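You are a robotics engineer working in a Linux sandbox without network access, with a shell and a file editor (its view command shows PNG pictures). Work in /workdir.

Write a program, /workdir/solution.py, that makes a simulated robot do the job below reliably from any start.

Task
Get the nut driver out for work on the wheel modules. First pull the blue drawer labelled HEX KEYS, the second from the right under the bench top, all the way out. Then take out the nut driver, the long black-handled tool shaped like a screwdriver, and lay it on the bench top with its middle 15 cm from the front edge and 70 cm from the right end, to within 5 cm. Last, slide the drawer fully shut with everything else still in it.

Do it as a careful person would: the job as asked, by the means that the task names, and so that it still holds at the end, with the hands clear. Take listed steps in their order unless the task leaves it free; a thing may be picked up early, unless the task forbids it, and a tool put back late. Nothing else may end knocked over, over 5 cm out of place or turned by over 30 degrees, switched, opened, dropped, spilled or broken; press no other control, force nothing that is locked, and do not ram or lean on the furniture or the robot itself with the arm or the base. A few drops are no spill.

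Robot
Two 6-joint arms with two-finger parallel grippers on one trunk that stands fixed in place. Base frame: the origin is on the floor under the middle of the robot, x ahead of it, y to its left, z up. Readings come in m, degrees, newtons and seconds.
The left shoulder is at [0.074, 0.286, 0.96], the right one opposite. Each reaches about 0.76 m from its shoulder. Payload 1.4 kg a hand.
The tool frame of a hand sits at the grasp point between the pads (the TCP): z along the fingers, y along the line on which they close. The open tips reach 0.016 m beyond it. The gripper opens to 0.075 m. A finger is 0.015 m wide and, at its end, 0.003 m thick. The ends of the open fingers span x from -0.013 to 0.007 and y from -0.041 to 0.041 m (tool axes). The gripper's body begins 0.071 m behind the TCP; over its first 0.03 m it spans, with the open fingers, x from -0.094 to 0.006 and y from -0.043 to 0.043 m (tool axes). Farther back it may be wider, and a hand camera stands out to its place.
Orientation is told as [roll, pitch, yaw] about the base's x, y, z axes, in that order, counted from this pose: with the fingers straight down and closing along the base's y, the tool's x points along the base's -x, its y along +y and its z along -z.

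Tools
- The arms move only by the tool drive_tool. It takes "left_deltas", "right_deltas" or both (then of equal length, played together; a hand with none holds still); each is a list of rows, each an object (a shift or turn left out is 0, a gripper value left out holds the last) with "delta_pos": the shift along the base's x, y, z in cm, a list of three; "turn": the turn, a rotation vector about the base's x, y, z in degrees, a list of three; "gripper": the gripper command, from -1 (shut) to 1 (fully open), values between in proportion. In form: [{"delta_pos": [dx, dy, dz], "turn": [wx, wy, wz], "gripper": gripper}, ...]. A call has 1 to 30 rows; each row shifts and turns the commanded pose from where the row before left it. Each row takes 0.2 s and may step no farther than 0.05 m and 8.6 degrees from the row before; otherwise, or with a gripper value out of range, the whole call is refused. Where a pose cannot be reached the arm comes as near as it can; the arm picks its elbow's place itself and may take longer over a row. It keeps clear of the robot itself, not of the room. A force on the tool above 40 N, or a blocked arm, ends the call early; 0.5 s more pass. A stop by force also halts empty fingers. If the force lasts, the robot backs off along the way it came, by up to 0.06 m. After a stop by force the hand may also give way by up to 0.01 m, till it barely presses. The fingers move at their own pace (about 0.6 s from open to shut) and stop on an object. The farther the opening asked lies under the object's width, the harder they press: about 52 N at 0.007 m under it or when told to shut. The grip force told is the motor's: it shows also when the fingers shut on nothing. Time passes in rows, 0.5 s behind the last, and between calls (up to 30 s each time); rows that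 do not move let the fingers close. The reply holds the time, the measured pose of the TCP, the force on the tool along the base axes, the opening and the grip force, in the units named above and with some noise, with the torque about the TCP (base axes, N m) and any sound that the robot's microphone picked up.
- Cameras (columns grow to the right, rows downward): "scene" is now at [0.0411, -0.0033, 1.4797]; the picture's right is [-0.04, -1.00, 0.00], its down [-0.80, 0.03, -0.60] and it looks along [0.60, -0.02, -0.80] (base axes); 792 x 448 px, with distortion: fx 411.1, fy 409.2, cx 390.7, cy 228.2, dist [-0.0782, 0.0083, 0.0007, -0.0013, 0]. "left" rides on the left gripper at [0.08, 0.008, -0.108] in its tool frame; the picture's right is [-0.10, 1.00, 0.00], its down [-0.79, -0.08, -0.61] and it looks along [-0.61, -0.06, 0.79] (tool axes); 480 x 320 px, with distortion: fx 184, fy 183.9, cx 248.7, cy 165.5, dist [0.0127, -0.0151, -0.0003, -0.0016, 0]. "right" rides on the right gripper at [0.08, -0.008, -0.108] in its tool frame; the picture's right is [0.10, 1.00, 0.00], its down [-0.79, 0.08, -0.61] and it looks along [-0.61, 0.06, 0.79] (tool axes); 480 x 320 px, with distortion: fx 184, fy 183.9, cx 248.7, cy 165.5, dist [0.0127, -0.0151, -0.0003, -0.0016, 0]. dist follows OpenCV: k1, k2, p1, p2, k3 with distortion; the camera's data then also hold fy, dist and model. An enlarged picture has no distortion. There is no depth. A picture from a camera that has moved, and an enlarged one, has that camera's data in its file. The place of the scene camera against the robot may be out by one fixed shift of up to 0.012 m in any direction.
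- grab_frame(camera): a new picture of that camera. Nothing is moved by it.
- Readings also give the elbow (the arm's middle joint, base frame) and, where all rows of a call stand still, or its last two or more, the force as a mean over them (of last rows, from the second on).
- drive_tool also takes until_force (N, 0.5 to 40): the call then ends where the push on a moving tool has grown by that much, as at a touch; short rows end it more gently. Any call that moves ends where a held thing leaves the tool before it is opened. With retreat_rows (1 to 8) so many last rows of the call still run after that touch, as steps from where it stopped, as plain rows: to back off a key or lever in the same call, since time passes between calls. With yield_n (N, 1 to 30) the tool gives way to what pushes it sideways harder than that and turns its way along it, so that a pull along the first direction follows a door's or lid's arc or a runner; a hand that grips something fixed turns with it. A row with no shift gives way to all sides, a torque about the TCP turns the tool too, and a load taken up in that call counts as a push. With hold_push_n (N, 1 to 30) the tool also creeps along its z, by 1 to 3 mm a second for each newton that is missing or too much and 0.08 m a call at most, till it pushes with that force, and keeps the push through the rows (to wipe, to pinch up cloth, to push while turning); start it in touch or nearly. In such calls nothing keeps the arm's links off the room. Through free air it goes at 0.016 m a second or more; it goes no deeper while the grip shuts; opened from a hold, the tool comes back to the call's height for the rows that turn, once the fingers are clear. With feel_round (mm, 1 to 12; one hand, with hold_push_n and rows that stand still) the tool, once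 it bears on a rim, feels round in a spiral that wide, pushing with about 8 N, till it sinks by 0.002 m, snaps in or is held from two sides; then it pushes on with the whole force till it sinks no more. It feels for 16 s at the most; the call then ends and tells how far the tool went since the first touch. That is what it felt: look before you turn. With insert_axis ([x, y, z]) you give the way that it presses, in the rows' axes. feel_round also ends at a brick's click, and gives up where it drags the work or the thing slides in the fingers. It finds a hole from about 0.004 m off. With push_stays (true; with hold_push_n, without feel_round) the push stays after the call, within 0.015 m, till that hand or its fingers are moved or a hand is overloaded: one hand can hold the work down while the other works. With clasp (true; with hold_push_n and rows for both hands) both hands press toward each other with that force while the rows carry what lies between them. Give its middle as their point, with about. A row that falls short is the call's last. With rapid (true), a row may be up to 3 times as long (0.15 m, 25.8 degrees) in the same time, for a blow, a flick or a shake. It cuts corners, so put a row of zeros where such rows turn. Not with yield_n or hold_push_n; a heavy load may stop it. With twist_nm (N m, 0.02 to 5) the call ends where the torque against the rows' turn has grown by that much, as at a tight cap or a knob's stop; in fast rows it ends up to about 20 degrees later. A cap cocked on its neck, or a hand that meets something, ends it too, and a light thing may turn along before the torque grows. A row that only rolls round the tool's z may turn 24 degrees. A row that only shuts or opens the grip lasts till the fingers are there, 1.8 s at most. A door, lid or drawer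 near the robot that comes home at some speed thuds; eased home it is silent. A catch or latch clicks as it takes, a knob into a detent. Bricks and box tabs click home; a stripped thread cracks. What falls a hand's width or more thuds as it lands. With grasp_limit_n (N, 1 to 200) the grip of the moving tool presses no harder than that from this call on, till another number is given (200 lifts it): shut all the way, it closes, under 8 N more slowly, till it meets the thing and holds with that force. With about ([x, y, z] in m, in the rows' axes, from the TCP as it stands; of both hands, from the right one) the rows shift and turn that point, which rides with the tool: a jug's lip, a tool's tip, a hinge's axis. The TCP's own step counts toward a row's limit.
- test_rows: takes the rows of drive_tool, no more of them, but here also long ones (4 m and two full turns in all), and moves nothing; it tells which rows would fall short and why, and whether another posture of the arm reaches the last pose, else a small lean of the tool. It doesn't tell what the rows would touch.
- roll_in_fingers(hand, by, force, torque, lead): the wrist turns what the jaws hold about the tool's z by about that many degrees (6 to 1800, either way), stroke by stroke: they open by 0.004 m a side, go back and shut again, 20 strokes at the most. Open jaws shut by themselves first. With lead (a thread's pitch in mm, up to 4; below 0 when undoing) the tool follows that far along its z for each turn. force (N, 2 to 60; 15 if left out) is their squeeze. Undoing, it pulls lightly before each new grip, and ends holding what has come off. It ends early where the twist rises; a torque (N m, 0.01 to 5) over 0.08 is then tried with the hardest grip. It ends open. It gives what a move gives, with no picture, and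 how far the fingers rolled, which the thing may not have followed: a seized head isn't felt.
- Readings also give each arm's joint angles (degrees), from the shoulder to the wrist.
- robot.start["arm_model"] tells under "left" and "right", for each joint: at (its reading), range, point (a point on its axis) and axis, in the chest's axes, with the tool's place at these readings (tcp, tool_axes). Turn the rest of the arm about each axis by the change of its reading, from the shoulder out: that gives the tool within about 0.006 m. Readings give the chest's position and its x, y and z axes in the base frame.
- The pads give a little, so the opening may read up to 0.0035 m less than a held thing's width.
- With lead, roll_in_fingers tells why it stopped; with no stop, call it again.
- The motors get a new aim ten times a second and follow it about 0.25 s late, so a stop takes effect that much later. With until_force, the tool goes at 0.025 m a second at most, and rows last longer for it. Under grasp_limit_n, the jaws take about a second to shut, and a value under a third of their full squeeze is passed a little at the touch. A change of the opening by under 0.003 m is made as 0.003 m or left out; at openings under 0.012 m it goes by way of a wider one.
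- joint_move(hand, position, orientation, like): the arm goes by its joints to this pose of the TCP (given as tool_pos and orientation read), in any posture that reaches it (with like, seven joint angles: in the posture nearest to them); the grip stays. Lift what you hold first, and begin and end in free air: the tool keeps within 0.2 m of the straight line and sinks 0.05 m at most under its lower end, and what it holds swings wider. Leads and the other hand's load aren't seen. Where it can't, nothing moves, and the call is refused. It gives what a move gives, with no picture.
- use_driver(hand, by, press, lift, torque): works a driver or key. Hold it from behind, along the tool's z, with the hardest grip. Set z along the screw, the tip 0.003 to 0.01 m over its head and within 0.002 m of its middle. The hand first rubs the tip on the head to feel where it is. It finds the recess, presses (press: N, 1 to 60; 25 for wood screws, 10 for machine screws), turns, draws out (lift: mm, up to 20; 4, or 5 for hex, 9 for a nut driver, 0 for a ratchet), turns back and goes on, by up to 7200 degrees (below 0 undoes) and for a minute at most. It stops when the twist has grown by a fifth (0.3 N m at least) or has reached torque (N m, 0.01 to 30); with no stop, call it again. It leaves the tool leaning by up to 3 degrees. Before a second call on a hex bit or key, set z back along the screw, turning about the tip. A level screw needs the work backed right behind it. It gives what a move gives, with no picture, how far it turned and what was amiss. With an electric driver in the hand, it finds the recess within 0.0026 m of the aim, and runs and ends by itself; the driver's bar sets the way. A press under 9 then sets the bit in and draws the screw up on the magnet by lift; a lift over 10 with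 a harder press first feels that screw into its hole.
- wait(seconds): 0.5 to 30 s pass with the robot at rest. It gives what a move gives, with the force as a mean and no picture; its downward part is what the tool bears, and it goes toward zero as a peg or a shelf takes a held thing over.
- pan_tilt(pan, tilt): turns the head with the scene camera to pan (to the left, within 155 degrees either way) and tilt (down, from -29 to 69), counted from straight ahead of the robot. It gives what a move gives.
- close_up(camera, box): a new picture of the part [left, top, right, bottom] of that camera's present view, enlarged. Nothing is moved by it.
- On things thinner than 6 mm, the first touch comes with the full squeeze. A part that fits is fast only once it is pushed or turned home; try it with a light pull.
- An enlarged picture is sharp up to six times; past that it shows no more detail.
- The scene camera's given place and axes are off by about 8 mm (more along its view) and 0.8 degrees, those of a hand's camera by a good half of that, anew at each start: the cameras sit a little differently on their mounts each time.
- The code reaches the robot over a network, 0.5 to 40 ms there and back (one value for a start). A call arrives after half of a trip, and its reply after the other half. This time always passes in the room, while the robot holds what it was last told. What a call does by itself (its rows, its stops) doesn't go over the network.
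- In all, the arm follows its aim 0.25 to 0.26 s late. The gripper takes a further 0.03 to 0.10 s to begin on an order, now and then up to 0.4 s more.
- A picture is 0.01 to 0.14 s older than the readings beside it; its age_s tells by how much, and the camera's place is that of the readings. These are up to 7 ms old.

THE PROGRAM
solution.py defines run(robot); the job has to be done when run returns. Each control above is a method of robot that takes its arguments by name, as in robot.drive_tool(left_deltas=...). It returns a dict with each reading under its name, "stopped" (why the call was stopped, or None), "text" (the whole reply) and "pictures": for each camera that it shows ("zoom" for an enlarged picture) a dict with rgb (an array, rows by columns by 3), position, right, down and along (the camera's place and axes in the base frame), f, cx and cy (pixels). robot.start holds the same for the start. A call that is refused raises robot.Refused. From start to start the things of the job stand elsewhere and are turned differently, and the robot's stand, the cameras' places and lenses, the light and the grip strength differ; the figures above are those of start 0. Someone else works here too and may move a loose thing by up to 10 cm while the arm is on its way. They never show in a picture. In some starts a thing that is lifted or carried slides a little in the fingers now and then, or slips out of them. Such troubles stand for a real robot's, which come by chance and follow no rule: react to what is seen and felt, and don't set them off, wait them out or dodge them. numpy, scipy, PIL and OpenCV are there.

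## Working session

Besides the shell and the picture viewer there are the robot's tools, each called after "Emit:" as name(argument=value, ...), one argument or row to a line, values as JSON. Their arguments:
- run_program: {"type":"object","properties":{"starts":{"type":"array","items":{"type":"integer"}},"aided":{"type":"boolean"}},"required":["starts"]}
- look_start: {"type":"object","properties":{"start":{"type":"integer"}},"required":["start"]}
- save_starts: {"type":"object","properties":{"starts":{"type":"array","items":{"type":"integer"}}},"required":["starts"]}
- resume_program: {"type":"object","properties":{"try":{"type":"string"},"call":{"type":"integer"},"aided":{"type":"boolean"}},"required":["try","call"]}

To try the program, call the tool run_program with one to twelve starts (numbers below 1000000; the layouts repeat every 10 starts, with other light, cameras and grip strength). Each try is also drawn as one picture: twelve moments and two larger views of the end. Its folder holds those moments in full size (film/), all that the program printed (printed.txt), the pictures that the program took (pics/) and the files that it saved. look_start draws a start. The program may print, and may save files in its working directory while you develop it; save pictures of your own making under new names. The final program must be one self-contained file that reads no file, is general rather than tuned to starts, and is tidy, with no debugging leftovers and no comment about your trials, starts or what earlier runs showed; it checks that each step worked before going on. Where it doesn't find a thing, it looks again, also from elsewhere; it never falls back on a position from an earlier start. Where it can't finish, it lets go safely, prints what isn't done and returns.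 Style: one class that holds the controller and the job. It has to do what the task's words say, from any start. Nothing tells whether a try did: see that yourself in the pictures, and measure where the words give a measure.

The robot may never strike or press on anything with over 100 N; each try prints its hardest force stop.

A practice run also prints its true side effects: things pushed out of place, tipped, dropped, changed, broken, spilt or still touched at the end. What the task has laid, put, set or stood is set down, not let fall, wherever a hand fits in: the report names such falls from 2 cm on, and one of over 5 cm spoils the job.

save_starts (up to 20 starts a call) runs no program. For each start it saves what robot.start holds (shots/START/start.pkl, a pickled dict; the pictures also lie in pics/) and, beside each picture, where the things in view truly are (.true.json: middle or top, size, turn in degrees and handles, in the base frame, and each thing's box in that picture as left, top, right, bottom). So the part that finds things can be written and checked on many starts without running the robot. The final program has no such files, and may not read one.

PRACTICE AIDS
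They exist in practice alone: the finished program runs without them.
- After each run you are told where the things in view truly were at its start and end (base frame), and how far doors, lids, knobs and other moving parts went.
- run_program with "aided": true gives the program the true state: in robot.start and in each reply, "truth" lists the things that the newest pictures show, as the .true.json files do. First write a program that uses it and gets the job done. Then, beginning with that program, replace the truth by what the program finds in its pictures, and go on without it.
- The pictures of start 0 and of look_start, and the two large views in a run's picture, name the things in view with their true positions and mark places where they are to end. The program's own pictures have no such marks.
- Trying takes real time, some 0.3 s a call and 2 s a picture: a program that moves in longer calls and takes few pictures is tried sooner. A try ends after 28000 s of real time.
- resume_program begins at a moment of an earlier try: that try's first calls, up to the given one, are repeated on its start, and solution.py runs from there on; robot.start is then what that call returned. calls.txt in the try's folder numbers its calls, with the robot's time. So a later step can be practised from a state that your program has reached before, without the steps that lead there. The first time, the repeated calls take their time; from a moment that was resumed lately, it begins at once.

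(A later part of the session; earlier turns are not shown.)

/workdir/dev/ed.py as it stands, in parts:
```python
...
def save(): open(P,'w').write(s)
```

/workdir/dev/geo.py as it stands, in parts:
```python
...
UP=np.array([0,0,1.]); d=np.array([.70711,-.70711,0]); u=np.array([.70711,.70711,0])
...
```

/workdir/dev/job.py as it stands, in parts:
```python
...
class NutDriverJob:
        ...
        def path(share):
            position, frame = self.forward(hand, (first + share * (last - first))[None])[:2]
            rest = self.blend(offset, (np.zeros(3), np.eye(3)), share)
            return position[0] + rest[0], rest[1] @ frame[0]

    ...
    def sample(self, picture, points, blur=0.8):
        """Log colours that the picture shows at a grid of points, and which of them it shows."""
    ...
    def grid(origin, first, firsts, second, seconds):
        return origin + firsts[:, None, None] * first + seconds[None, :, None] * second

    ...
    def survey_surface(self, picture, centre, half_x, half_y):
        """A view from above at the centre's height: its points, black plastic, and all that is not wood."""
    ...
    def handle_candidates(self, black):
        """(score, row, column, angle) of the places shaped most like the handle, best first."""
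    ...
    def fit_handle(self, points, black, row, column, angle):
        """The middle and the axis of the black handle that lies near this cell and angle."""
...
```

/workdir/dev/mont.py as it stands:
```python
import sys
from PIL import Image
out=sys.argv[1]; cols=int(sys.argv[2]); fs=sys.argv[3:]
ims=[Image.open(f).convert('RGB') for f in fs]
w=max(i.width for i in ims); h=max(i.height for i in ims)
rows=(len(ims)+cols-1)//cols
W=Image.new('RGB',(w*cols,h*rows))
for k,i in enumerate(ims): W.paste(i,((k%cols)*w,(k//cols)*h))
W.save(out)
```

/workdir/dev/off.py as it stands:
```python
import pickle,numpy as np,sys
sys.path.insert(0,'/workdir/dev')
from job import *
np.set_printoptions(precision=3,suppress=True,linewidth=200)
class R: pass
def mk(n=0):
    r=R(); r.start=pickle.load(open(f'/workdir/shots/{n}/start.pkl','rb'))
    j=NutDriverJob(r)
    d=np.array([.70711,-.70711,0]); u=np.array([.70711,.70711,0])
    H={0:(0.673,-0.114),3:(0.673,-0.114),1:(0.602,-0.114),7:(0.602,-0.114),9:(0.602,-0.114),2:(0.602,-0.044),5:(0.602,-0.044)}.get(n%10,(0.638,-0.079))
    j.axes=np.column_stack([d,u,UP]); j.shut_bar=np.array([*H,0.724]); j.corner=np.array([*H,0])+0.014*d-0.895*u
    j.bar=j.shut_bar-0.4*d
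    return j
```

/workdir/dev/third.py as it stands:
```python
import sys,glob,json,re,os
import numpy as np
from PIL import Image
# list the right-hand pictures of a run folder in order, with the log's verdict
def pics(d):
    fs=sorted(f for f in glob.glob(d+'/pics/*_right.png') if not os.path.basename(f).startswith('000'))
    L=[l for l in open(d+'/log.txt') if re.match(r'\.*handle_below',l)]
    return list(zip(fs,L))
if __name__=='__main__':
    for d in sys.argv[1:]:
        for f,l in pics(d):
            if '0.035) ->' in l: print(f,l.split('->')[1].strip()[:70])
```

View /workdir/m1.png

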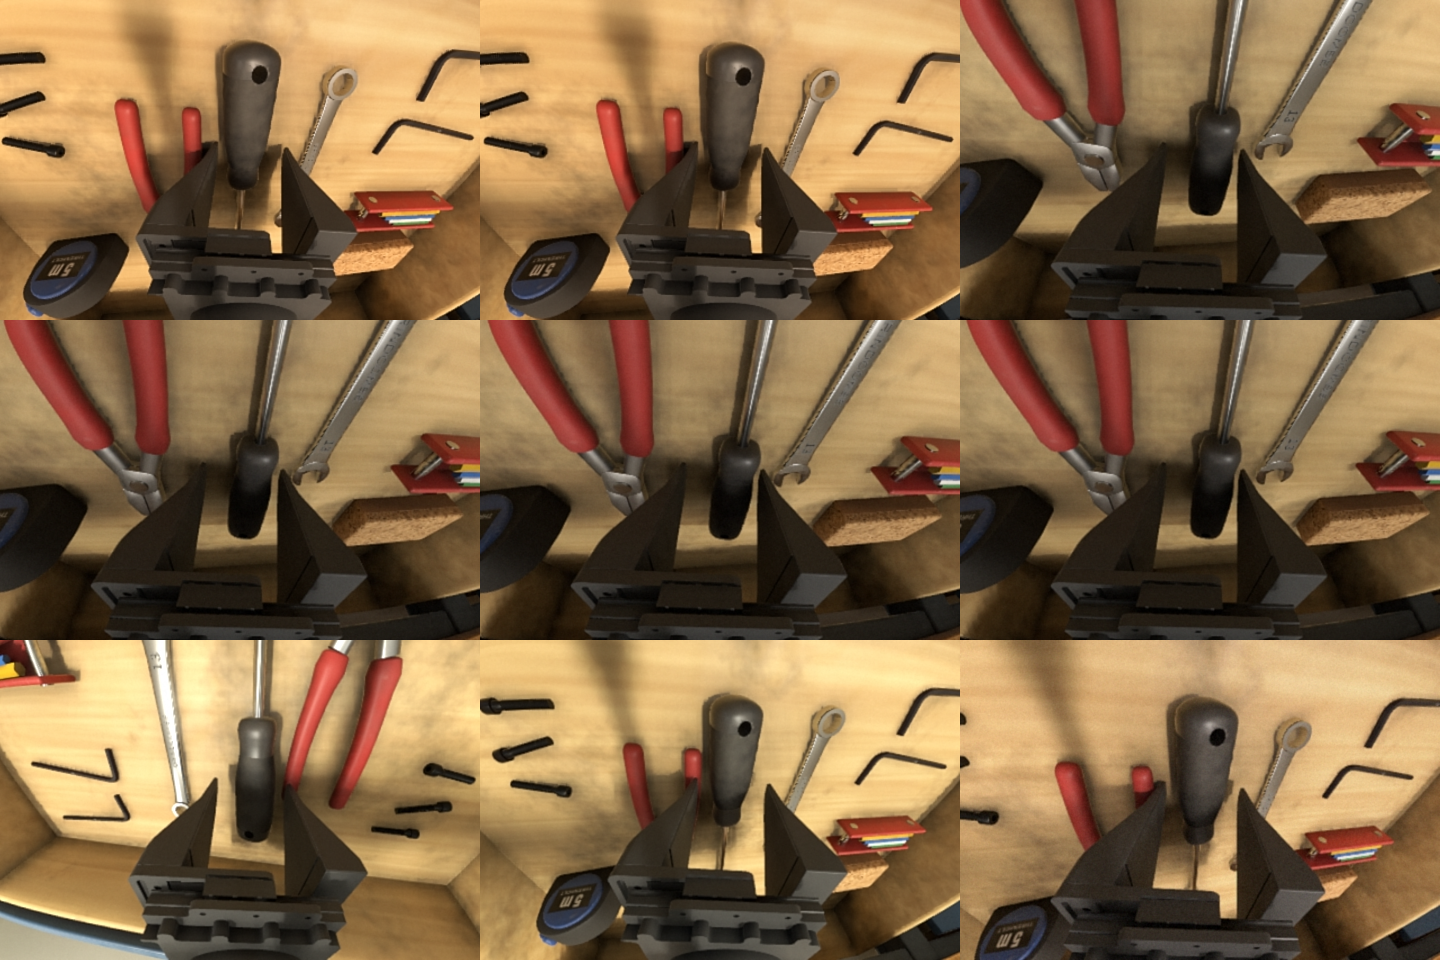

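```bash
cd /workdir; grep -n -E 'truth driver|feel\(right|pick\(|carry\(|!!|sight_handle|find_driver' runs/014_start10/log.txt | cut -c1-190 | sed -n 1,75p | grep -v '^.*truth' ; grep -A5 'pick(right' runs/014_start10/log.txt | grep '#' | grep ' r n' | cut -c1-140; grep -B1 'pick(right' runs/014_start10/log.txt | grep ' r n' | cut -c1-140;  grep 'truth driver' runs/014_start10/log.txt | uniq
```

```text
71:.find_driver([ 0.6   -0.041  0.704],0.234,0.230,False) -> ([0.498 0.029 0.704],[ 0.749 -0.663 -0.   ])  [#48 1.1s]
85:...sight_handle(right,[0.498 0.029 0.704],[ 0.749 -0.663 -0.   ],(-1,0,15)) -> ([0.488 0.042 0.704],[ 0.714 -0.701  0.   ])  [#56 0.4s]
100:...feel(right,[ 0.181  0.185 -0.966],0.050) -> True  [#70 0.1s]
105:..pick(right,[0.498 0.029 0.704],[ 0.749 -0.663 -0.   ],(-1,0,15)) -> ([0.498 0.034 0.711],[ 0.714 -0.701  0.   ])  [#72 0.6s]
108:  !! #74 stopped in row 8 (right hand): the held thing left the tool; the commanded pose is now the measured one | stopped
109:..carry(right,[0.498 0.034 0.711],[ 0.714 -0.701  0.   ],([ 0.607 -0.423  0.892],z[ 0.4  -0.41 -0.82])) -> False  [#74 0.1s]
119:.find_driver([ 0.653 -0.389  0.875],0.200,0.300,False) -> None  [#80 0.6s]
122:.find_driver([ 0.6   -0.041  0.704],0.234,0.230,False) -> None  [#82 0.9s]
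129:.find_driver([ 0.6   -0.041  0.704],0.234,0.230,True) -> ([0.484 0.093 0.704],[ 0.666 -0.746  0.   ])  [#86 1.2s]
144:...sight_handle(right,[0.484 0.093 0.704],[ 0.666 -0.746  0.   ],(-1,10,20)) -> ([0.461 0.07  0.704],[ 0.772 -0.635  0.   ])  [#94 0.4s]
156:...feel(right,[ 0.08   0.37  -0.925],0.050) -> True  [#105 0.0s]
161:..pick(right,[0.484 0.093 0.704],[ 0.666 -0.746  0.   ],(-1,10,20)) -> ([0.463 0.066 0.714],[ 0.772 -0.635  0.   ])  [#107 0.7s]
164:  !! #109 stopped in row 7 (right hand): the held thing left the tool; the commanded pose is now the measured one | stopped
165:..carry(right,[0.463 0.066 0.714],[ 0.772 -0.635  0.   ],([ 0.676 -0.344  0.892],z[ 0.45 -0.06 -0.89])) -> False  [#109 0.1s]
175:.find_driver([ 0.653 -0.389  0.875],0.200,0.300,False) -> None  [#115 0.6s]
178:.find_driver([ 0.6   -0.041  0.704],0.234,0.230,False) -> None  [#117 0.9s]
185:.find_driver([ 0.6   -0.041  0.704],0.234,0.230,True) -> ([0.463 0.105 0.704],[ 0.797 -0.604  0.   ])  [#121 1.1s]
200:...sight_handle(right,[0.463 0.105 0.704],[ 0.797 -0.604  0.   ],(-1,0,20)) -> ([0.459 0.072 0.704],[ 0.836 -0.549  0.   ])  [#129 0.5s]
212:...feel(right,[ 0.188  0.286 -0.94 ],0.050) -> True  [#140 0.0s]
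217:..pick(right,[0.463 0.105 0.704],[ 0.797 -0.604  0.   ],(-1,0,20)) -> ([0.449 0.078 0.714],[ 0.836 -0.549  0.   ])  [#142 0.8s]
220:  !! #144 stopped in row 4 (right hand): the held thing left the tool; the commanded pose is now the measured one | stopped
221:..carry(right,[0.449 0.078 0.714],[ 0.836 -0.549  0.   ],([ 0.623 -0.413  0.892],z[ 0.4  -0.41 -0.82])) -> False  [#144 0.1s]
231:.find_driver([ 0.653 -0.389  0.875],0.200,0.300,False) -> None  [#150 0.9s]
234:.find_driver([ 0.6   -0.041  0.704],0.234,0.230,False) -> None  [#152 1.1s]
241:.find_driver([ 0.6   -0.041  0.704],0.234,0.230,True) -> ([0.456 0.085 0.704],[ 0.816 -0.578 -0.   ])  [#156 1.4s]
256:...sight_handle(right,[0.456 0.085 0.704],[ 0.816 -0.578 -0.   ],(-1,0,15)) -> ([0.427 0.069 0.704],[ 0.861 -0.509 -0.   ])  [#164 0.5s]
269:...feel(right,[ 0.132  0.223 -0.966],0.050) -> True  [#176 0.0s]
274:..pick(right,[0.456 0.085 0.704],[ 0.816 -0.578 -0.   ],(-1,0,15)) -> ([0.436 0.065 0.711],[ 0.861 -0.509 -0.   ])  [#178 0.7s]
288:...feel(right,[-0. -0. -1.],0.070) -> True  [#191 0.0s]
290:..carry(right,[0.436 0.065 0.711],[ 0.861 -0.509 -0.   ],([ 0.59  -0.447  0.892],z[ 0.4  -0.41 -0.82])) -> True  [#192 0.3s]
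299:.find_driver([ 0.653 -0.389  0.875],0.200,0.300,False) -> ([ 0.6   -0.468  0.875],[0.639 0.769 0.   ])  [#198 0.8s]
314:...sight_handle(right,[ 0.6   -0.468  0.875],[0.639 0.769 0.   ],(-1,-10,-25)) -> ([ 0.601 -0.454  0.875],[0.74  0.673 0.   ])  [#206 0.5s]
326:...feel(right,[ 0.408 -0.191 -0.893],0.050) -> True  [#217 0.0s]
331:..pick(right,[ 0.6   -0.468  0.875],[0.639 0.769 0.   ],(-1,-10,-25)) -> ([ 0.603 -0.454  0.888],[0.74  0.673 0.   ])  [#219 0.7s]
346:...feel(right,[-0. -0. -1.],0.070) -> True  [#233 0.0s]
348:..carry(right,[ 0.603 -0.454  0.888],[0.74  0.673 0.   ],([ 0.618 -0.408  0.892],z[ 0.47 -0.23 -0.85])) -> True  [#234 0.3s]
357:.find_driver([ 0.653 -0.389  0.875],0.200,0.300,False) -> ([ 0.617 -0.439  0.875],[0.622 0.783 0.   ])  [#240 0.9s]
433:..feel(right,[ 0.705 -0.709  0.   ],0.084,0.002) -> True  [#302 0.2s]
449:find_driver([ 0.653 -0.389  0.875],0.200,0.300,False) -> ([ 0.62  -0.435  0.875],[0.601 0.8   0.   ])  [#310 0.9s]
      #73 t105.1 r n7 [0.4899, 0.0321, 0.7413] [13.3, 0.6, -44.5] F [-7.6, -5.2, -1.1] g 0.0323 q [32 66  0 58 42 86 77]
      #74 t107.8 r n11 [0.4951, 0.0355, 0.8978] [23.2, -1.3, -44.5] F [-0.4, 0.4, 0.6] g 0.0 q [32 47  0 62 48 86 77]
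      #75 t109.1 r n1 [0.4949, 0.0356, 0.8978] [23.2, -1.3, -44.5] F [-2.6, -2.6, -1.7] g 0.0698 q [32 47  0 62 49 86 77]
      #108 t157.3 r n7 [0.459, 0.0552, 0.7412] [18.2, 10.2, -36.5] F [-0.6, -1.2, -3.4] g 0.0309 q [32 65  0 64 36 74 73]
      #109 t159.2 r n11 [0.4642, 0.0582, 0.8755] [24.4, 8.2, -35.6] F [-0.8, 0.0, -3.1] g 0.0 q [32 49  0 65 46 74 73]
      #110 t160.4 r n1 [0.4642, 0.058, 0.8748] [24.4, 8.2, -35.7] F [0.8, 0.7, 0.5] g 0.0699 q [32 49  0 65 46 74 73]
      #143 t208.4 r n7 [0.4607, 0.0602, 0.7441] [18.3, 0.6, -33.2] F [4.4, 3.3, -4.7] g 0.0296 q [35 63  0 67 34 83 70]
      #144 t210.5 r n11 [0.4658, 0.0635, 0.7989] [21.1, -0.6, -33.2] F [-0.2, -0.7, 0.2] g 0.0 q [35 56  0 68 37 83 70]
      #145 t211.6 r n1 [0.4658, 0.0635, 0.799] [21.1, -0.6, -33.2] F [-0.7, 0.4, 0.1] g 0.0542 q [35 56  0 68 37 83 70]
      #179 t262.9 r n7 [0.4287, 0.0561, 0.7409] [13.4, 0.8, -30.4] F [-2.7, -3.3, -2.4] g 0.0312 q [38 61  0 70 37 84 69]
      #180 t265.7 r n11 [0.4338, 0.0594, 0.9402] [20.8, -1.5, -30.6] F [2.2, 1.8, -2.4] g 0.0312 q [37 42  0 59 59 84 69]
      #181 t270.9 r n23 [0.5665, -0.4232, 0.9418] [-33.0, 0.9, 45.3] F [3.6, -0.2, -0.5] g 0.0312 q [ -3  41   0  66  48 112 -54]
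      #182 t272.9 r n7 [0.5825, -0.4444, 0.9102] [-33.8, 1.1, 44.9] F [-6.9, -0.3, -1.9] g 0.0312 q [ -5  46   0  65  42 112 -56]
      #183 t273.9 r n2 [0.5846, -0.4448, 0.9093] [-34.2, 0.8, 44.9] F [-2.3, 1.4, 1.0] g 0.0312 q [ -5  46   0  65  42 112 -56]
      #220 t314.5 r n7 [0.6061, -0.4438, 0.9327] [-24.7, -8.7, 46.5] F [-14.3, 2.7, -5.3] g 0.0314 q [ -9  55   0  38  61  97 -55]
      #221 t315.6 r n2 [0.6069, -0.4453, 0.9476] [-30.9, -12.3, 47.6] F [13.2, -2.0, 1.6] g 0.0314 q [ -9  45   0  56  47  98 -55]
      #222 t316.8 r n3 [0.5914, -0.3988, 0.9432] [-28.6, -7.8, 49.9] F [2.8, 0.9, -1.4] g 0.0314 q [ -4  43   0  59  50 101 -54]
      #223 t318.9 r n7 [0.6125, -0.4061, 0.9117] [-29.1, -8.0, 49.7] F [-12.9, 0.8, -3.0] g 0.0314 q [ -4  49   0  56  47 101 -54]
      #224 t319.8 r n2 [0.6152, -0.4066, 0.9114] [-29.7, -8.4, 49.8] F [0.1, 1.2, 0.8] g 0.0314 q [ -4  49   0  56  46 101 -54]
      #72 t103.1 r n1 [0.4989, 0.037, 0.7168] [15.7, 0.0, -44.5] F [-1.7, -1.1, 2.9] g 0.0323 q [32 70  0 58 37 86 77]
      #107 t155.3 r n1 [0.4717, 0.0621, 0.721] [21.2, 9.1, -36.0] F [0.2, -1.4, 3.8] g 0.0309 q [32 69  0 63 31 74 72]
      #142 t206.4 r n1 [0.4679, 0.0661, 0.7185] [20.6, -0.2, -33.2] F [-4.9, -2.7, 2.5] g 0.0296 q [35 66  0 67 28 83 70]
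      #178 t260.9 r n1 [0.4386, 0.0638, 0.7171] [16.0, -0.2, -30.5] F [-1.9, -1.7, 3.5] g 0.0312 q [38 64  0 69 31 84 69]
      #219 t312.5 r n1 [0.608, -0.4452, 0.8939] [-25.5, -9.3, 46.6] F [3.4, 0.2, 4.0] g 0.0314 q [ -9  53   0  52  49  97 -55]
      truth driver [0.541, -0.011, 0.704] [[0.492, 0.037, 0.704]] -44.0 0
      truth driver [0.517, 0.017, 0.704] [[0.468, 0.065, 0.704]] -45.0 22
      truth driver [0.509, 0.035, 0.704] [[0.452, 0.073, 0.704]] -33.0 0
      truth driver [0.498, 0.024, 0.704] [[0.44, 0.06, 0.704]] -32.0 22
      truth driver [0.639, -0.407, 0.875] [[0.591, -0.454, 0.875]] 44.0 0
      truth driver [0.655, -0.372, 0.875] [[0.61, -0.423, 0.875]] 48.0 0
```

```bash
cd /workdir; python3 dev/mont.py m1.png 3 $(python3 - <<'E'
import sys; sys.path.insert(0,'dev')
from third import pics
print(' '.join(f for f,l in pics('runs/014_start10')[:12]))
E
)
```

```text
(no output)
```

View /workdir/m1.png

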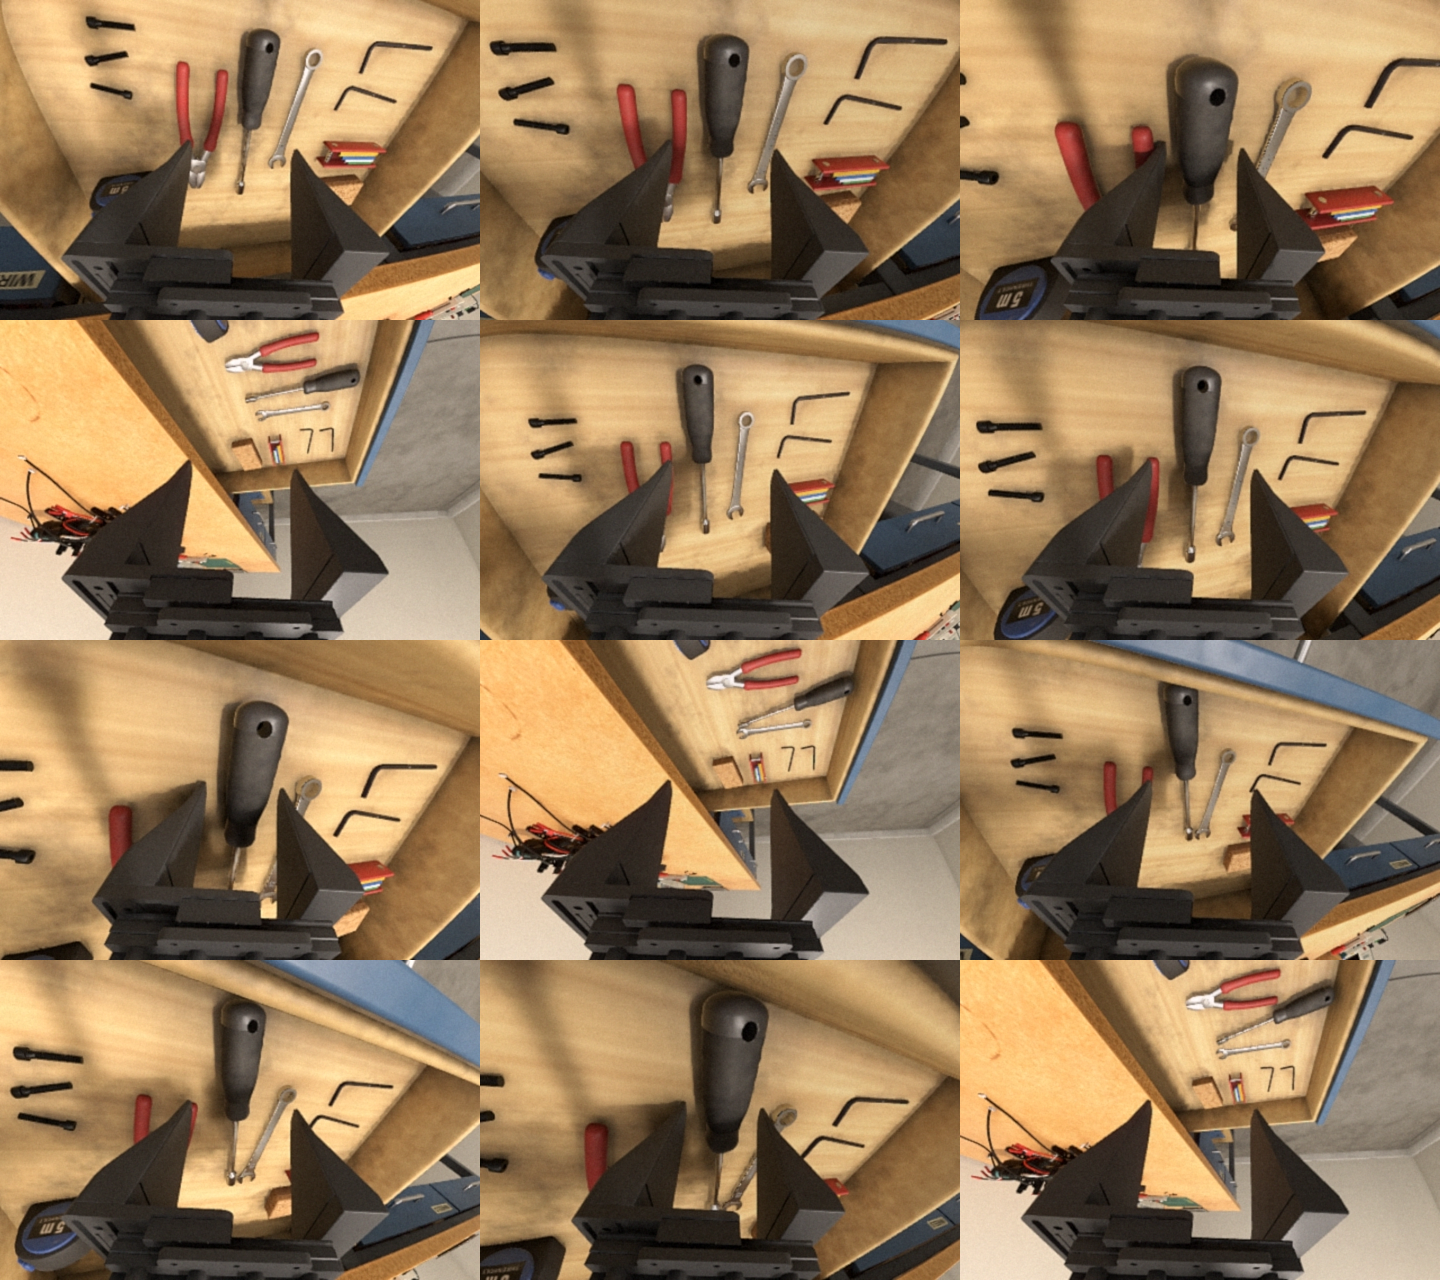

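```bash
cd /workdir; sed -n 68,78p runs/014_start10/calls.txt | cut -c1-200; cat > solution.py <<'E'
import numpy as np
from PIL import Image
def run(robot):
    s=robot.start
    print(s['right_tool_pos'],s['right_finger_gap'],s['right_finger_force'])
    for i in range(12):
        p=robot.grab_frame(camera='right')
        Image.fromarray(p['pictures']['right']['rgb']).save('lift%02d.png'%i)
        t=[(t['centre'],t['yaw'],t['tilt']) for t in p.get('truth',[]) if t['name']=='nut driver']
        r=robot.drive_tool(right_deltas=[{'delta_pos':[0,0,0.6]}]*3)
        print(i,t,r['time'],r['right_tool_pos'],r['right_finger_gap'],r['right_finger_force'],r['stopped'])
E
```

```text
68 99.6 s drive_tool
69 100.5 s drive_tool
70 101.5 s drive_tool
71 101.5 s grab_frame
72 103.1 s drive_tool
73 105.1 s drive_tool
74 107.8 s drive_tool
75 109.1 s drive_tool
76 110.7 s drive_tool
77 111.6 s drive_tool
78 116.6 s drive_tool
```

Emit:
resume_program(
  try="014_start10",
  call=72,
  aided=true,
)

```text
start 10: the program ran to its end; ended at 120 s after 24 calls; force stops 0; side effects: nut driver was dropped, not set down; nut driver was let fall 9 cm into its place; picture: runs/015_start10/film.png
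truly, at the start (base frame, m): hex key drawer middle [0.849, -0.29, 0.71], slid to 0.0 (shut 0.0, open 0.4); workbench right end top [0.46, -0.629, 0.86], turned -135.0 degrees; flanged bearing middle [0.516, -0.7, 0.864], turned -55.0 degrees; flanged bearing middle [0.495, -0.742, 0.864], turned -35.0 degrees; spur gear middle [0.583, -0.654, 0.866], turned 173.0 degrees; wiring drawer middle [0.471, -0.668, 0.71], slid to 0.0 (shut 0.0, open 0.4); square tube middle [0.446, -0.848, 0.873], turned -133.0 degrees
truly, at the end (base frame, m): hex key drawer middle [0.566, -0.007, 0.71], slid to 0.4 (shut 0.0, open 0.4); nut driver middle [0.52, 0.015, 0.702], turned -38.0 degrees; workbench right end top [0.46, -0.629, 0.86], turned -135.0 degrees; pliers middle [0.497, -0.069, 0.697], turned -49.0 degrees; spanner middle [0.569, 0.046, 0.693], turned -47.0 degrees; cap screw middle [0.374, -0.038, 0.693], turned 145.0 degrees; cap screw middle [0.405, -0.089, 0.693], turned 115.0 degrees; cap screw middle [0.386, -0.064, 0.693], turned 160.0 degrees; hex key middle [0.626, 0.145, 0.691], turned -143.0 degrees; tape measure middle [0.491, -0.187, 0.722], turned -125.0 degrees; hex key middle [0.59, 0.195, 0.691], turned -130.0 degrees; hex key set middle [0.689, 0.096, 0.703], turned -135.0 degrees; sanding block middle [0.753, 0.032, 0.704], turned -130.0 degrees
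truly, parts that move: hex key drawer slides from 0 (shut) to 400 (open) mm: 0 at the start, 0 to 400 on the way, 400 at the end; wiring drawer slides from 0 (shut) to 400 (open) mm: 0 at the start, 0 to 0 on the way, 0 at the end
[0.499, 0.037, 0.7167] 0.0323 51.9
0 [([0.542, -0.01, 0.704], -45.0, 1)] 104.5 [0.4987, 0.0369, 0.7184] 0.0323 52.0 None
1 [([0.542, -0.01, 0.704], -45.0, 1)] 105.8 [0.4897, 0.0312, 0.7222] 0.0323 52.2 None
2 [([0.532, -0.016, 0.707], -45.0, 3)] 107.2 [0.4902, 0.0314, 0.7408] 0.0323 51.7 None
3 [([0.532, -0.015, 0.726], -45.0, 3)] 108.5 [0.4903, 0.0324, 0.7585] 0.0323 52.3 None
4 [([0.533, -0.014, 0.744], -45.0, 3)] 110.0 [0.4915, 0.0335, 0.7796] 0.0323 52.0 None
5 [([0.534, -0.013, 0.764], -45.0, 3)] 111.4 [0.4898, 0.0314, 0.7947] 0.0323 52.1 None
6 [([0.532, -0.014, 0.78], -45.0, 4)] 113.0 [0.4927, 0.0339, 0.8173] 0.0 40.0 stopped in row 3 (right hand): the held thing left the tool; the commanded pose is now the measured one
7 [([0.52, 0.015, 0.702], -38.0, 79)] 114.3 [0.4904, 0.031, 0.8262] 0.0 39.6 None
8 [([0.52, 0.015, 0.702], -38.0, 79)] 115.7 [0.4913, 0.0323, 0.8427] 0.0 40.2 None
9 [([0.52, 0.015, 0.702], -38.0, 79)] 117.0 [0.4926, 0.0326, 0.8656] 0.0 40.0 None
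10 [([0.52, 0.015, 0.702], -38.0, 79)] 118.4 [0.4929, 0.0338, 0.8912] 0.0 40.6 None
11 [([0.52, 0.015, 0.702], -38.0, 79)] 119.8 [0.493, 0.0337, 0.9091] 0.0 40.7 None
```

```bash
cd /workdir; cat dev/geo.py; cat runs/014_start18/pics/080_right.json; cat > dev/t10.py <<'E'
import sys,re; sys.path.insert(0,'/workdir/dev')
from off import *
from third import pics
import json
from PIL import Image
def load(f):
    p=json.load(open(f[:-4]+'.json')); p={k:(np.array(v) if isinstance(v,list) else v) for k,v in p.items()}
    p['rgb']=np.array(Image.open(f).convert('RGB')); return p
def vecs(l): return [np.array(list(map(float,v.split()))) for v in re.findall(r'\[([-\d.e ]+)\]',l)]
if __name__=='__main__':
  j=mk(0); ims=[]
  for d,idx in (('runs/014_start18',(2,5)),('runs/014_start11',(2,5)),('runs/014_start16',(2,5))):
    P=pics(d)
    for i in idx:
        f,l=P[i]; m,a=vecs(l)[:2]; p=load(f)
        pts,black,_=j.survey_surface(p,m,0.13,0.13)
        b2=black&(np.abs((pts-m)@np.cross(UP,a))<0.023)
        c=j.handle_candidates(b2)
        print(f,m,a,[(round(float(s),2),)+j.fit_handle(pts,b2,r,cc,an) for s,r,cc,an in c])
        col,_=j.sample(p,pts); im=np.uint8(np.clip(np.exp(col)-4,0,255))
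        ims.append(np.vstack([im,np.uint8(np.dstack([black*255,b2*255,b2*255]))]))
  Image.fromarray(np.hstack(ims)).resize((130*6*2,520),0).save('m1.png')
E
python3 dev/t10.py
```

```text
import numpy as np, cv2, pickle
np.set_printoptions(precision=4,suppress=True,linewidth=200)
UP=np.array([0,0,1.]); d=np.array([.70711,-.70711,0]); u=np.array([.70711,.70711,0])
def KD(c):
    return np.array([[c['f'],0,c['cx']],[0,c.get('fy',c['f']),c['cy']],[0,0,1]]),np.array(c.get('dist',np.zeros(5)),float)
def proj(c,P):
    P=np.asarray(P,float); R=np.array([c['right'],c['down'],c['along']]); v=(P-c['position'])@R.T
    x=v[...,0]/v[...,2]; y=v[...,1]/v[...,2]; K,k=KD(c); r2=x*x+y*y; g=1+k[0]*r2+k[1]*r2*r2
    xd=x*g+2*k[2]*x*y+k[3]*(r2+2*x*x); yd=y*g+k[2]*(r2+2*y*y)+2*k[3]*x*y
    return np.stack([K[0,0]*xd+K[0,2],K[1,1]*yd+K[1,2]],-1)
def ray(c,px):
    K,k=KD(c); n=cv2.undistortPoints(np.array(px,float).reshape(-1,1,2),K,k).reshape(-1,2)
    R=np.array([c['right'],c['down'],c['along']]); return np.c_[n,np.ones(len(n))]@R
def hit(c,px,nrm,off):
    r=ray(c,px); t=(off-c['position']@nrm)/(r@nrm); return c['position']+r*t[:,None]
def line(im,c,a,b,col=(0,255,0),s=1):
    P=proj(c,np.linspace(a,b,30))*s
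    cv2.polylines(im,[np.int32(P)],False,col,1)
def B(P): P=np.atleast_2d(P); return np.c_[P@u,P@d,P[:,2]]
import json
def load(path):
    c=json.load(open(path[:-4]+'.json')); c={k:(np.array(v) if isinstance(v,list) else v) for k,v in c.items()}
    c['rgb']=cv2.imread(path)[...,::-1].copy(); return c
{"position": [0.4033, 0.1116, 0.8217], "right": [0.6279, 0.7557, 0.186], "down": [0.5258, -0.5881, 0.6146], "along": [0.5739, -0.2882, -0.7666], "f": 184.0, "cx": 248.7, "cy": 165.5, "fy": 183.9, "dist": [0.0127, -0.0151, -0.0003, -0.0016, 0], "model": "radial", "age_s": 0.045}runs/014_start18/pics/080_right.png [0.473 0.083 0.711] [ 0.706 -0.708 -0.   ] []
runs/014_start18/pics/115_right.png [0.471 0.081 0.711] [ 0.712 -0.702  0.   ] []
runs/014_start11/pics/093_right.png [ 0.521 -0.062  0.702] [-0.676  0.737 -0.   ] []
runs/014_start11/pics/131_right.png [ 0.515 -0.057  0.703] [-0.682  0.732 -0.   ] []
runs/014_start16/pics/090_right.png [0.449 0.07  0.718] [ 0.635 -0.772 -0.   ] []
runs/014_start16/pics/122_right.png [0.457 0.062 0.72 ] [ 0.68  -0.733  0.   ] [(0.62, array([0.456, 0.065, 0.72 ]), array([-0.507,  0.862, -0.   ]))]
```

View /workdir/m1.png

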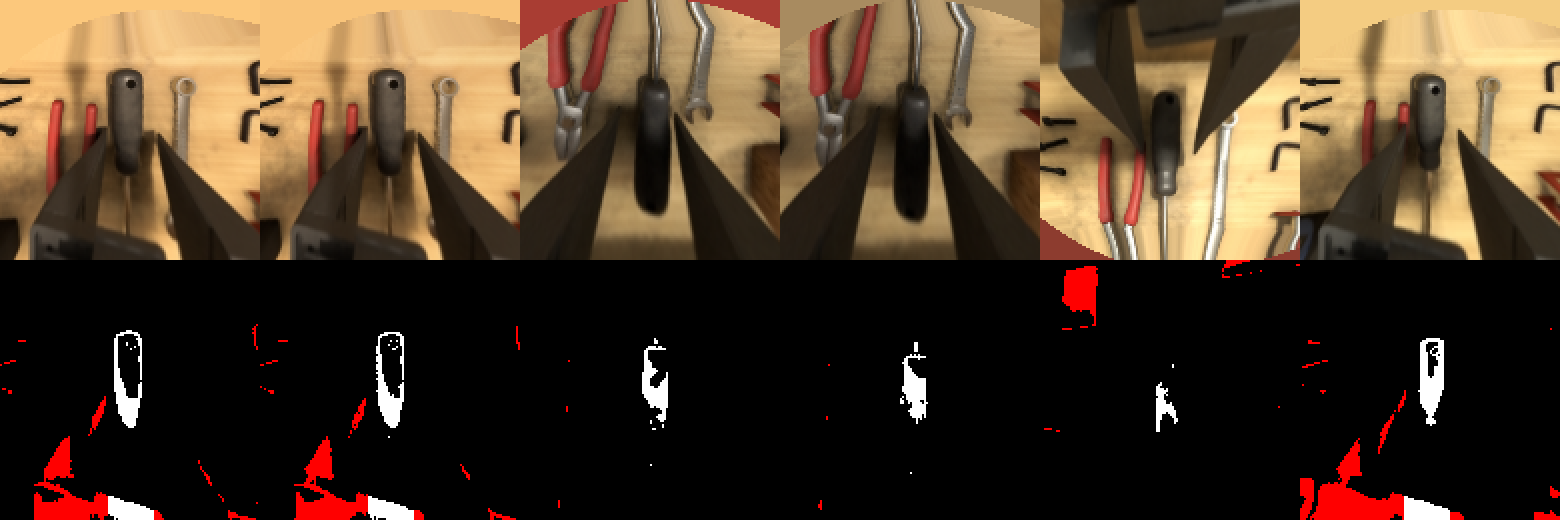

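```bash
cd /workdir; cat > dev/data.py <<'E'
import sys,re,glob,os,json; sys.path.insert(0,'/workdir/dev')
import numpy as np
from PIL import Image
def load(f):
    p=json.load(open(f[:-4]+'.json')); p={k:(np.array(v) if isinstance(v,list) else v) for k,v in p.items()}
    p['rgb']=np.array(Image.open(f).convert('RGB')); return p
def vecs(l): return [np.array(list(map(float,v.replace(',',' ').split()))) for v in re.findall(r'\[([-\d.e, ]+)\]',l)]
def items(d):
    fs={k:sorted(f for f in glob.glob(d+'/pics/*_%s.png'%k) if not os.path.basename(f).startswith('000')) for k in('zoom','right')}
    cur=None; truth=None; out=[]; eye=corner=yaw=None; gap=0.075; pose=None; fresh=False; tr=None
    for l in open(d+'/log.txt'):
        if l.startswith('eye'):
            v=vecs(l); eye,corner=v[0],v[1]; yaw=float(re.search(r'yaw (\S+)',l)[1])
        elif 'truth driver' in l: v=vecs(l); tr=(v[0],v[1])
        elif re.match(r' +#\d+ t\S+ r ',l): gap=float(re.search(r' g (\S+)',l)[1]); pose=vecs(l)[:2]
        elif re.match(r' +#\d+ close_up',l): cur=fs['zoom'].pop(0); truth=tr; tr=None
        elif re.match(r" +#\d+ grab_frame .*right",l): cur=fs['right'].pop(0); truth=tr; tr=None
        elif re.match(r" +#\d+ grab_frame",l): tr=None
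        else:
            m=re.match(r'\.*(find_driver|handle_below)\((.*)\) -> (.*?)  \[#(\d+)',l)
            if m: out.append(dict(kind=m[1],args=m[2],res=None if m[3]=='None' else vecs(m[3]),file=cur,truth=truth,eye=eye,corner=corner,yaw=yaw,gap=gap,pose=pose,n=int(m[4]),start=int(d.split('start')[-1])))
    return out
def everything(runs=('010','013','014')):
    return [i for r in runs for d in sorted(glob.glob('/workdir/runs/%s_start*'%r)) for i in items(d)]
def job_for(it):
    import off
    j=off.mk(it['start']%10); a=np.radians(it['yaw']); d=np.array([np.cos(a),np.sin(a),0]); j.axes=np.column_stack([d,np.cross([0,0,1],d),[0,0,1]]); j.corner=it['corner']
    j.state=dict(j.state)
    if it['pose']: j.state.update(right_tool_pos=it['pose'][0],right_orientation=it['pose'][1],right_finger_gap=it['gap'])
    p=load(it['file'])
    if 'zoom' in it['file']: p['position']=p['position']+it['eye']
    return j,p
if __name__=='__main__':
    A=everything(); print(len(A), sum(i['kind']=='find_driver' for i in A))
E
python3 dev/data.py; cat > dev/t11.py <<'E'
import sys; sys.path.insert(0,'/workdir/dev')
from data import *; from job import *
def feats(j,p,c,hx,hy):
    xs,ys=np.arange(-hx,hx,.002),np.arange(-hy,hy,.002)
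    pts=j.grid(c,j.axes[:,0],xs,j.axes[:,1],ys); col,seen=j.sample(p,pts)
    rgb=np.exp(col)-4; tint=col[...,0]-col[...,2]; light=col.mean(2); warmth=rgb[...,0]-rgb[...,2]
    wood=seen&(tint>0.35)&(col[...,0]-col[...,1]<0.5)
    wood&=light>np.percentile(light[wood],50)
    w=warmth/np.median(warmth[wood]); dark=np.median(light[wood])-light
    return rgb,w,dark,seen
if __name__=='__main__':
  A=everything(); seen_=set(); ims=[]
  want=sys.argv[1]
  for it in A:
    tag=it['kind'] if it['kind']=='find_driver' else it['args'][-5:]
    if tag!=want or (it['start'],tag) in seen_ or (want=='find_driver' and it['truth'] is None): continue
    seen_.add((it['start'],tag))
    j,p=job_for(it); c=vecs(it['args'])[0] if want!='find_driver' else it['truth'][0]
    rgb,w,dark,seen=feats(j,p,c,0.16,0.09)
    b=seen&(w<0.3)&(dark>0.4); b2=seen&(w<0.4)&(dark>0.3)
    im=np.uint8(np.clip(rgb,0,255)); im=np.ascontiguousarray(im); cv2.putText(im,str(it['start']),(2,12),0,0.4,(0,255,0))
    ims.append(np.hstack([im,np.uint8(np.dstack([b2*255,b*255,b*255]))]))
  while len(ims)%6: ims.append(ims[0]*0)
  W=np.vstack([np.hstack(ims[i:i+6]) for i in range(0,len(ims),6)])
  Image.fromarray(W).resize((int(W.shape[1]*1.5),int(W.shape[0]*1.5)),0).save(sys.argv[2])
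E
python3 dev/t11.py find_driver m1.png; python3 dev/t11.py 0.025 m2.png
```

```text
186 84
```

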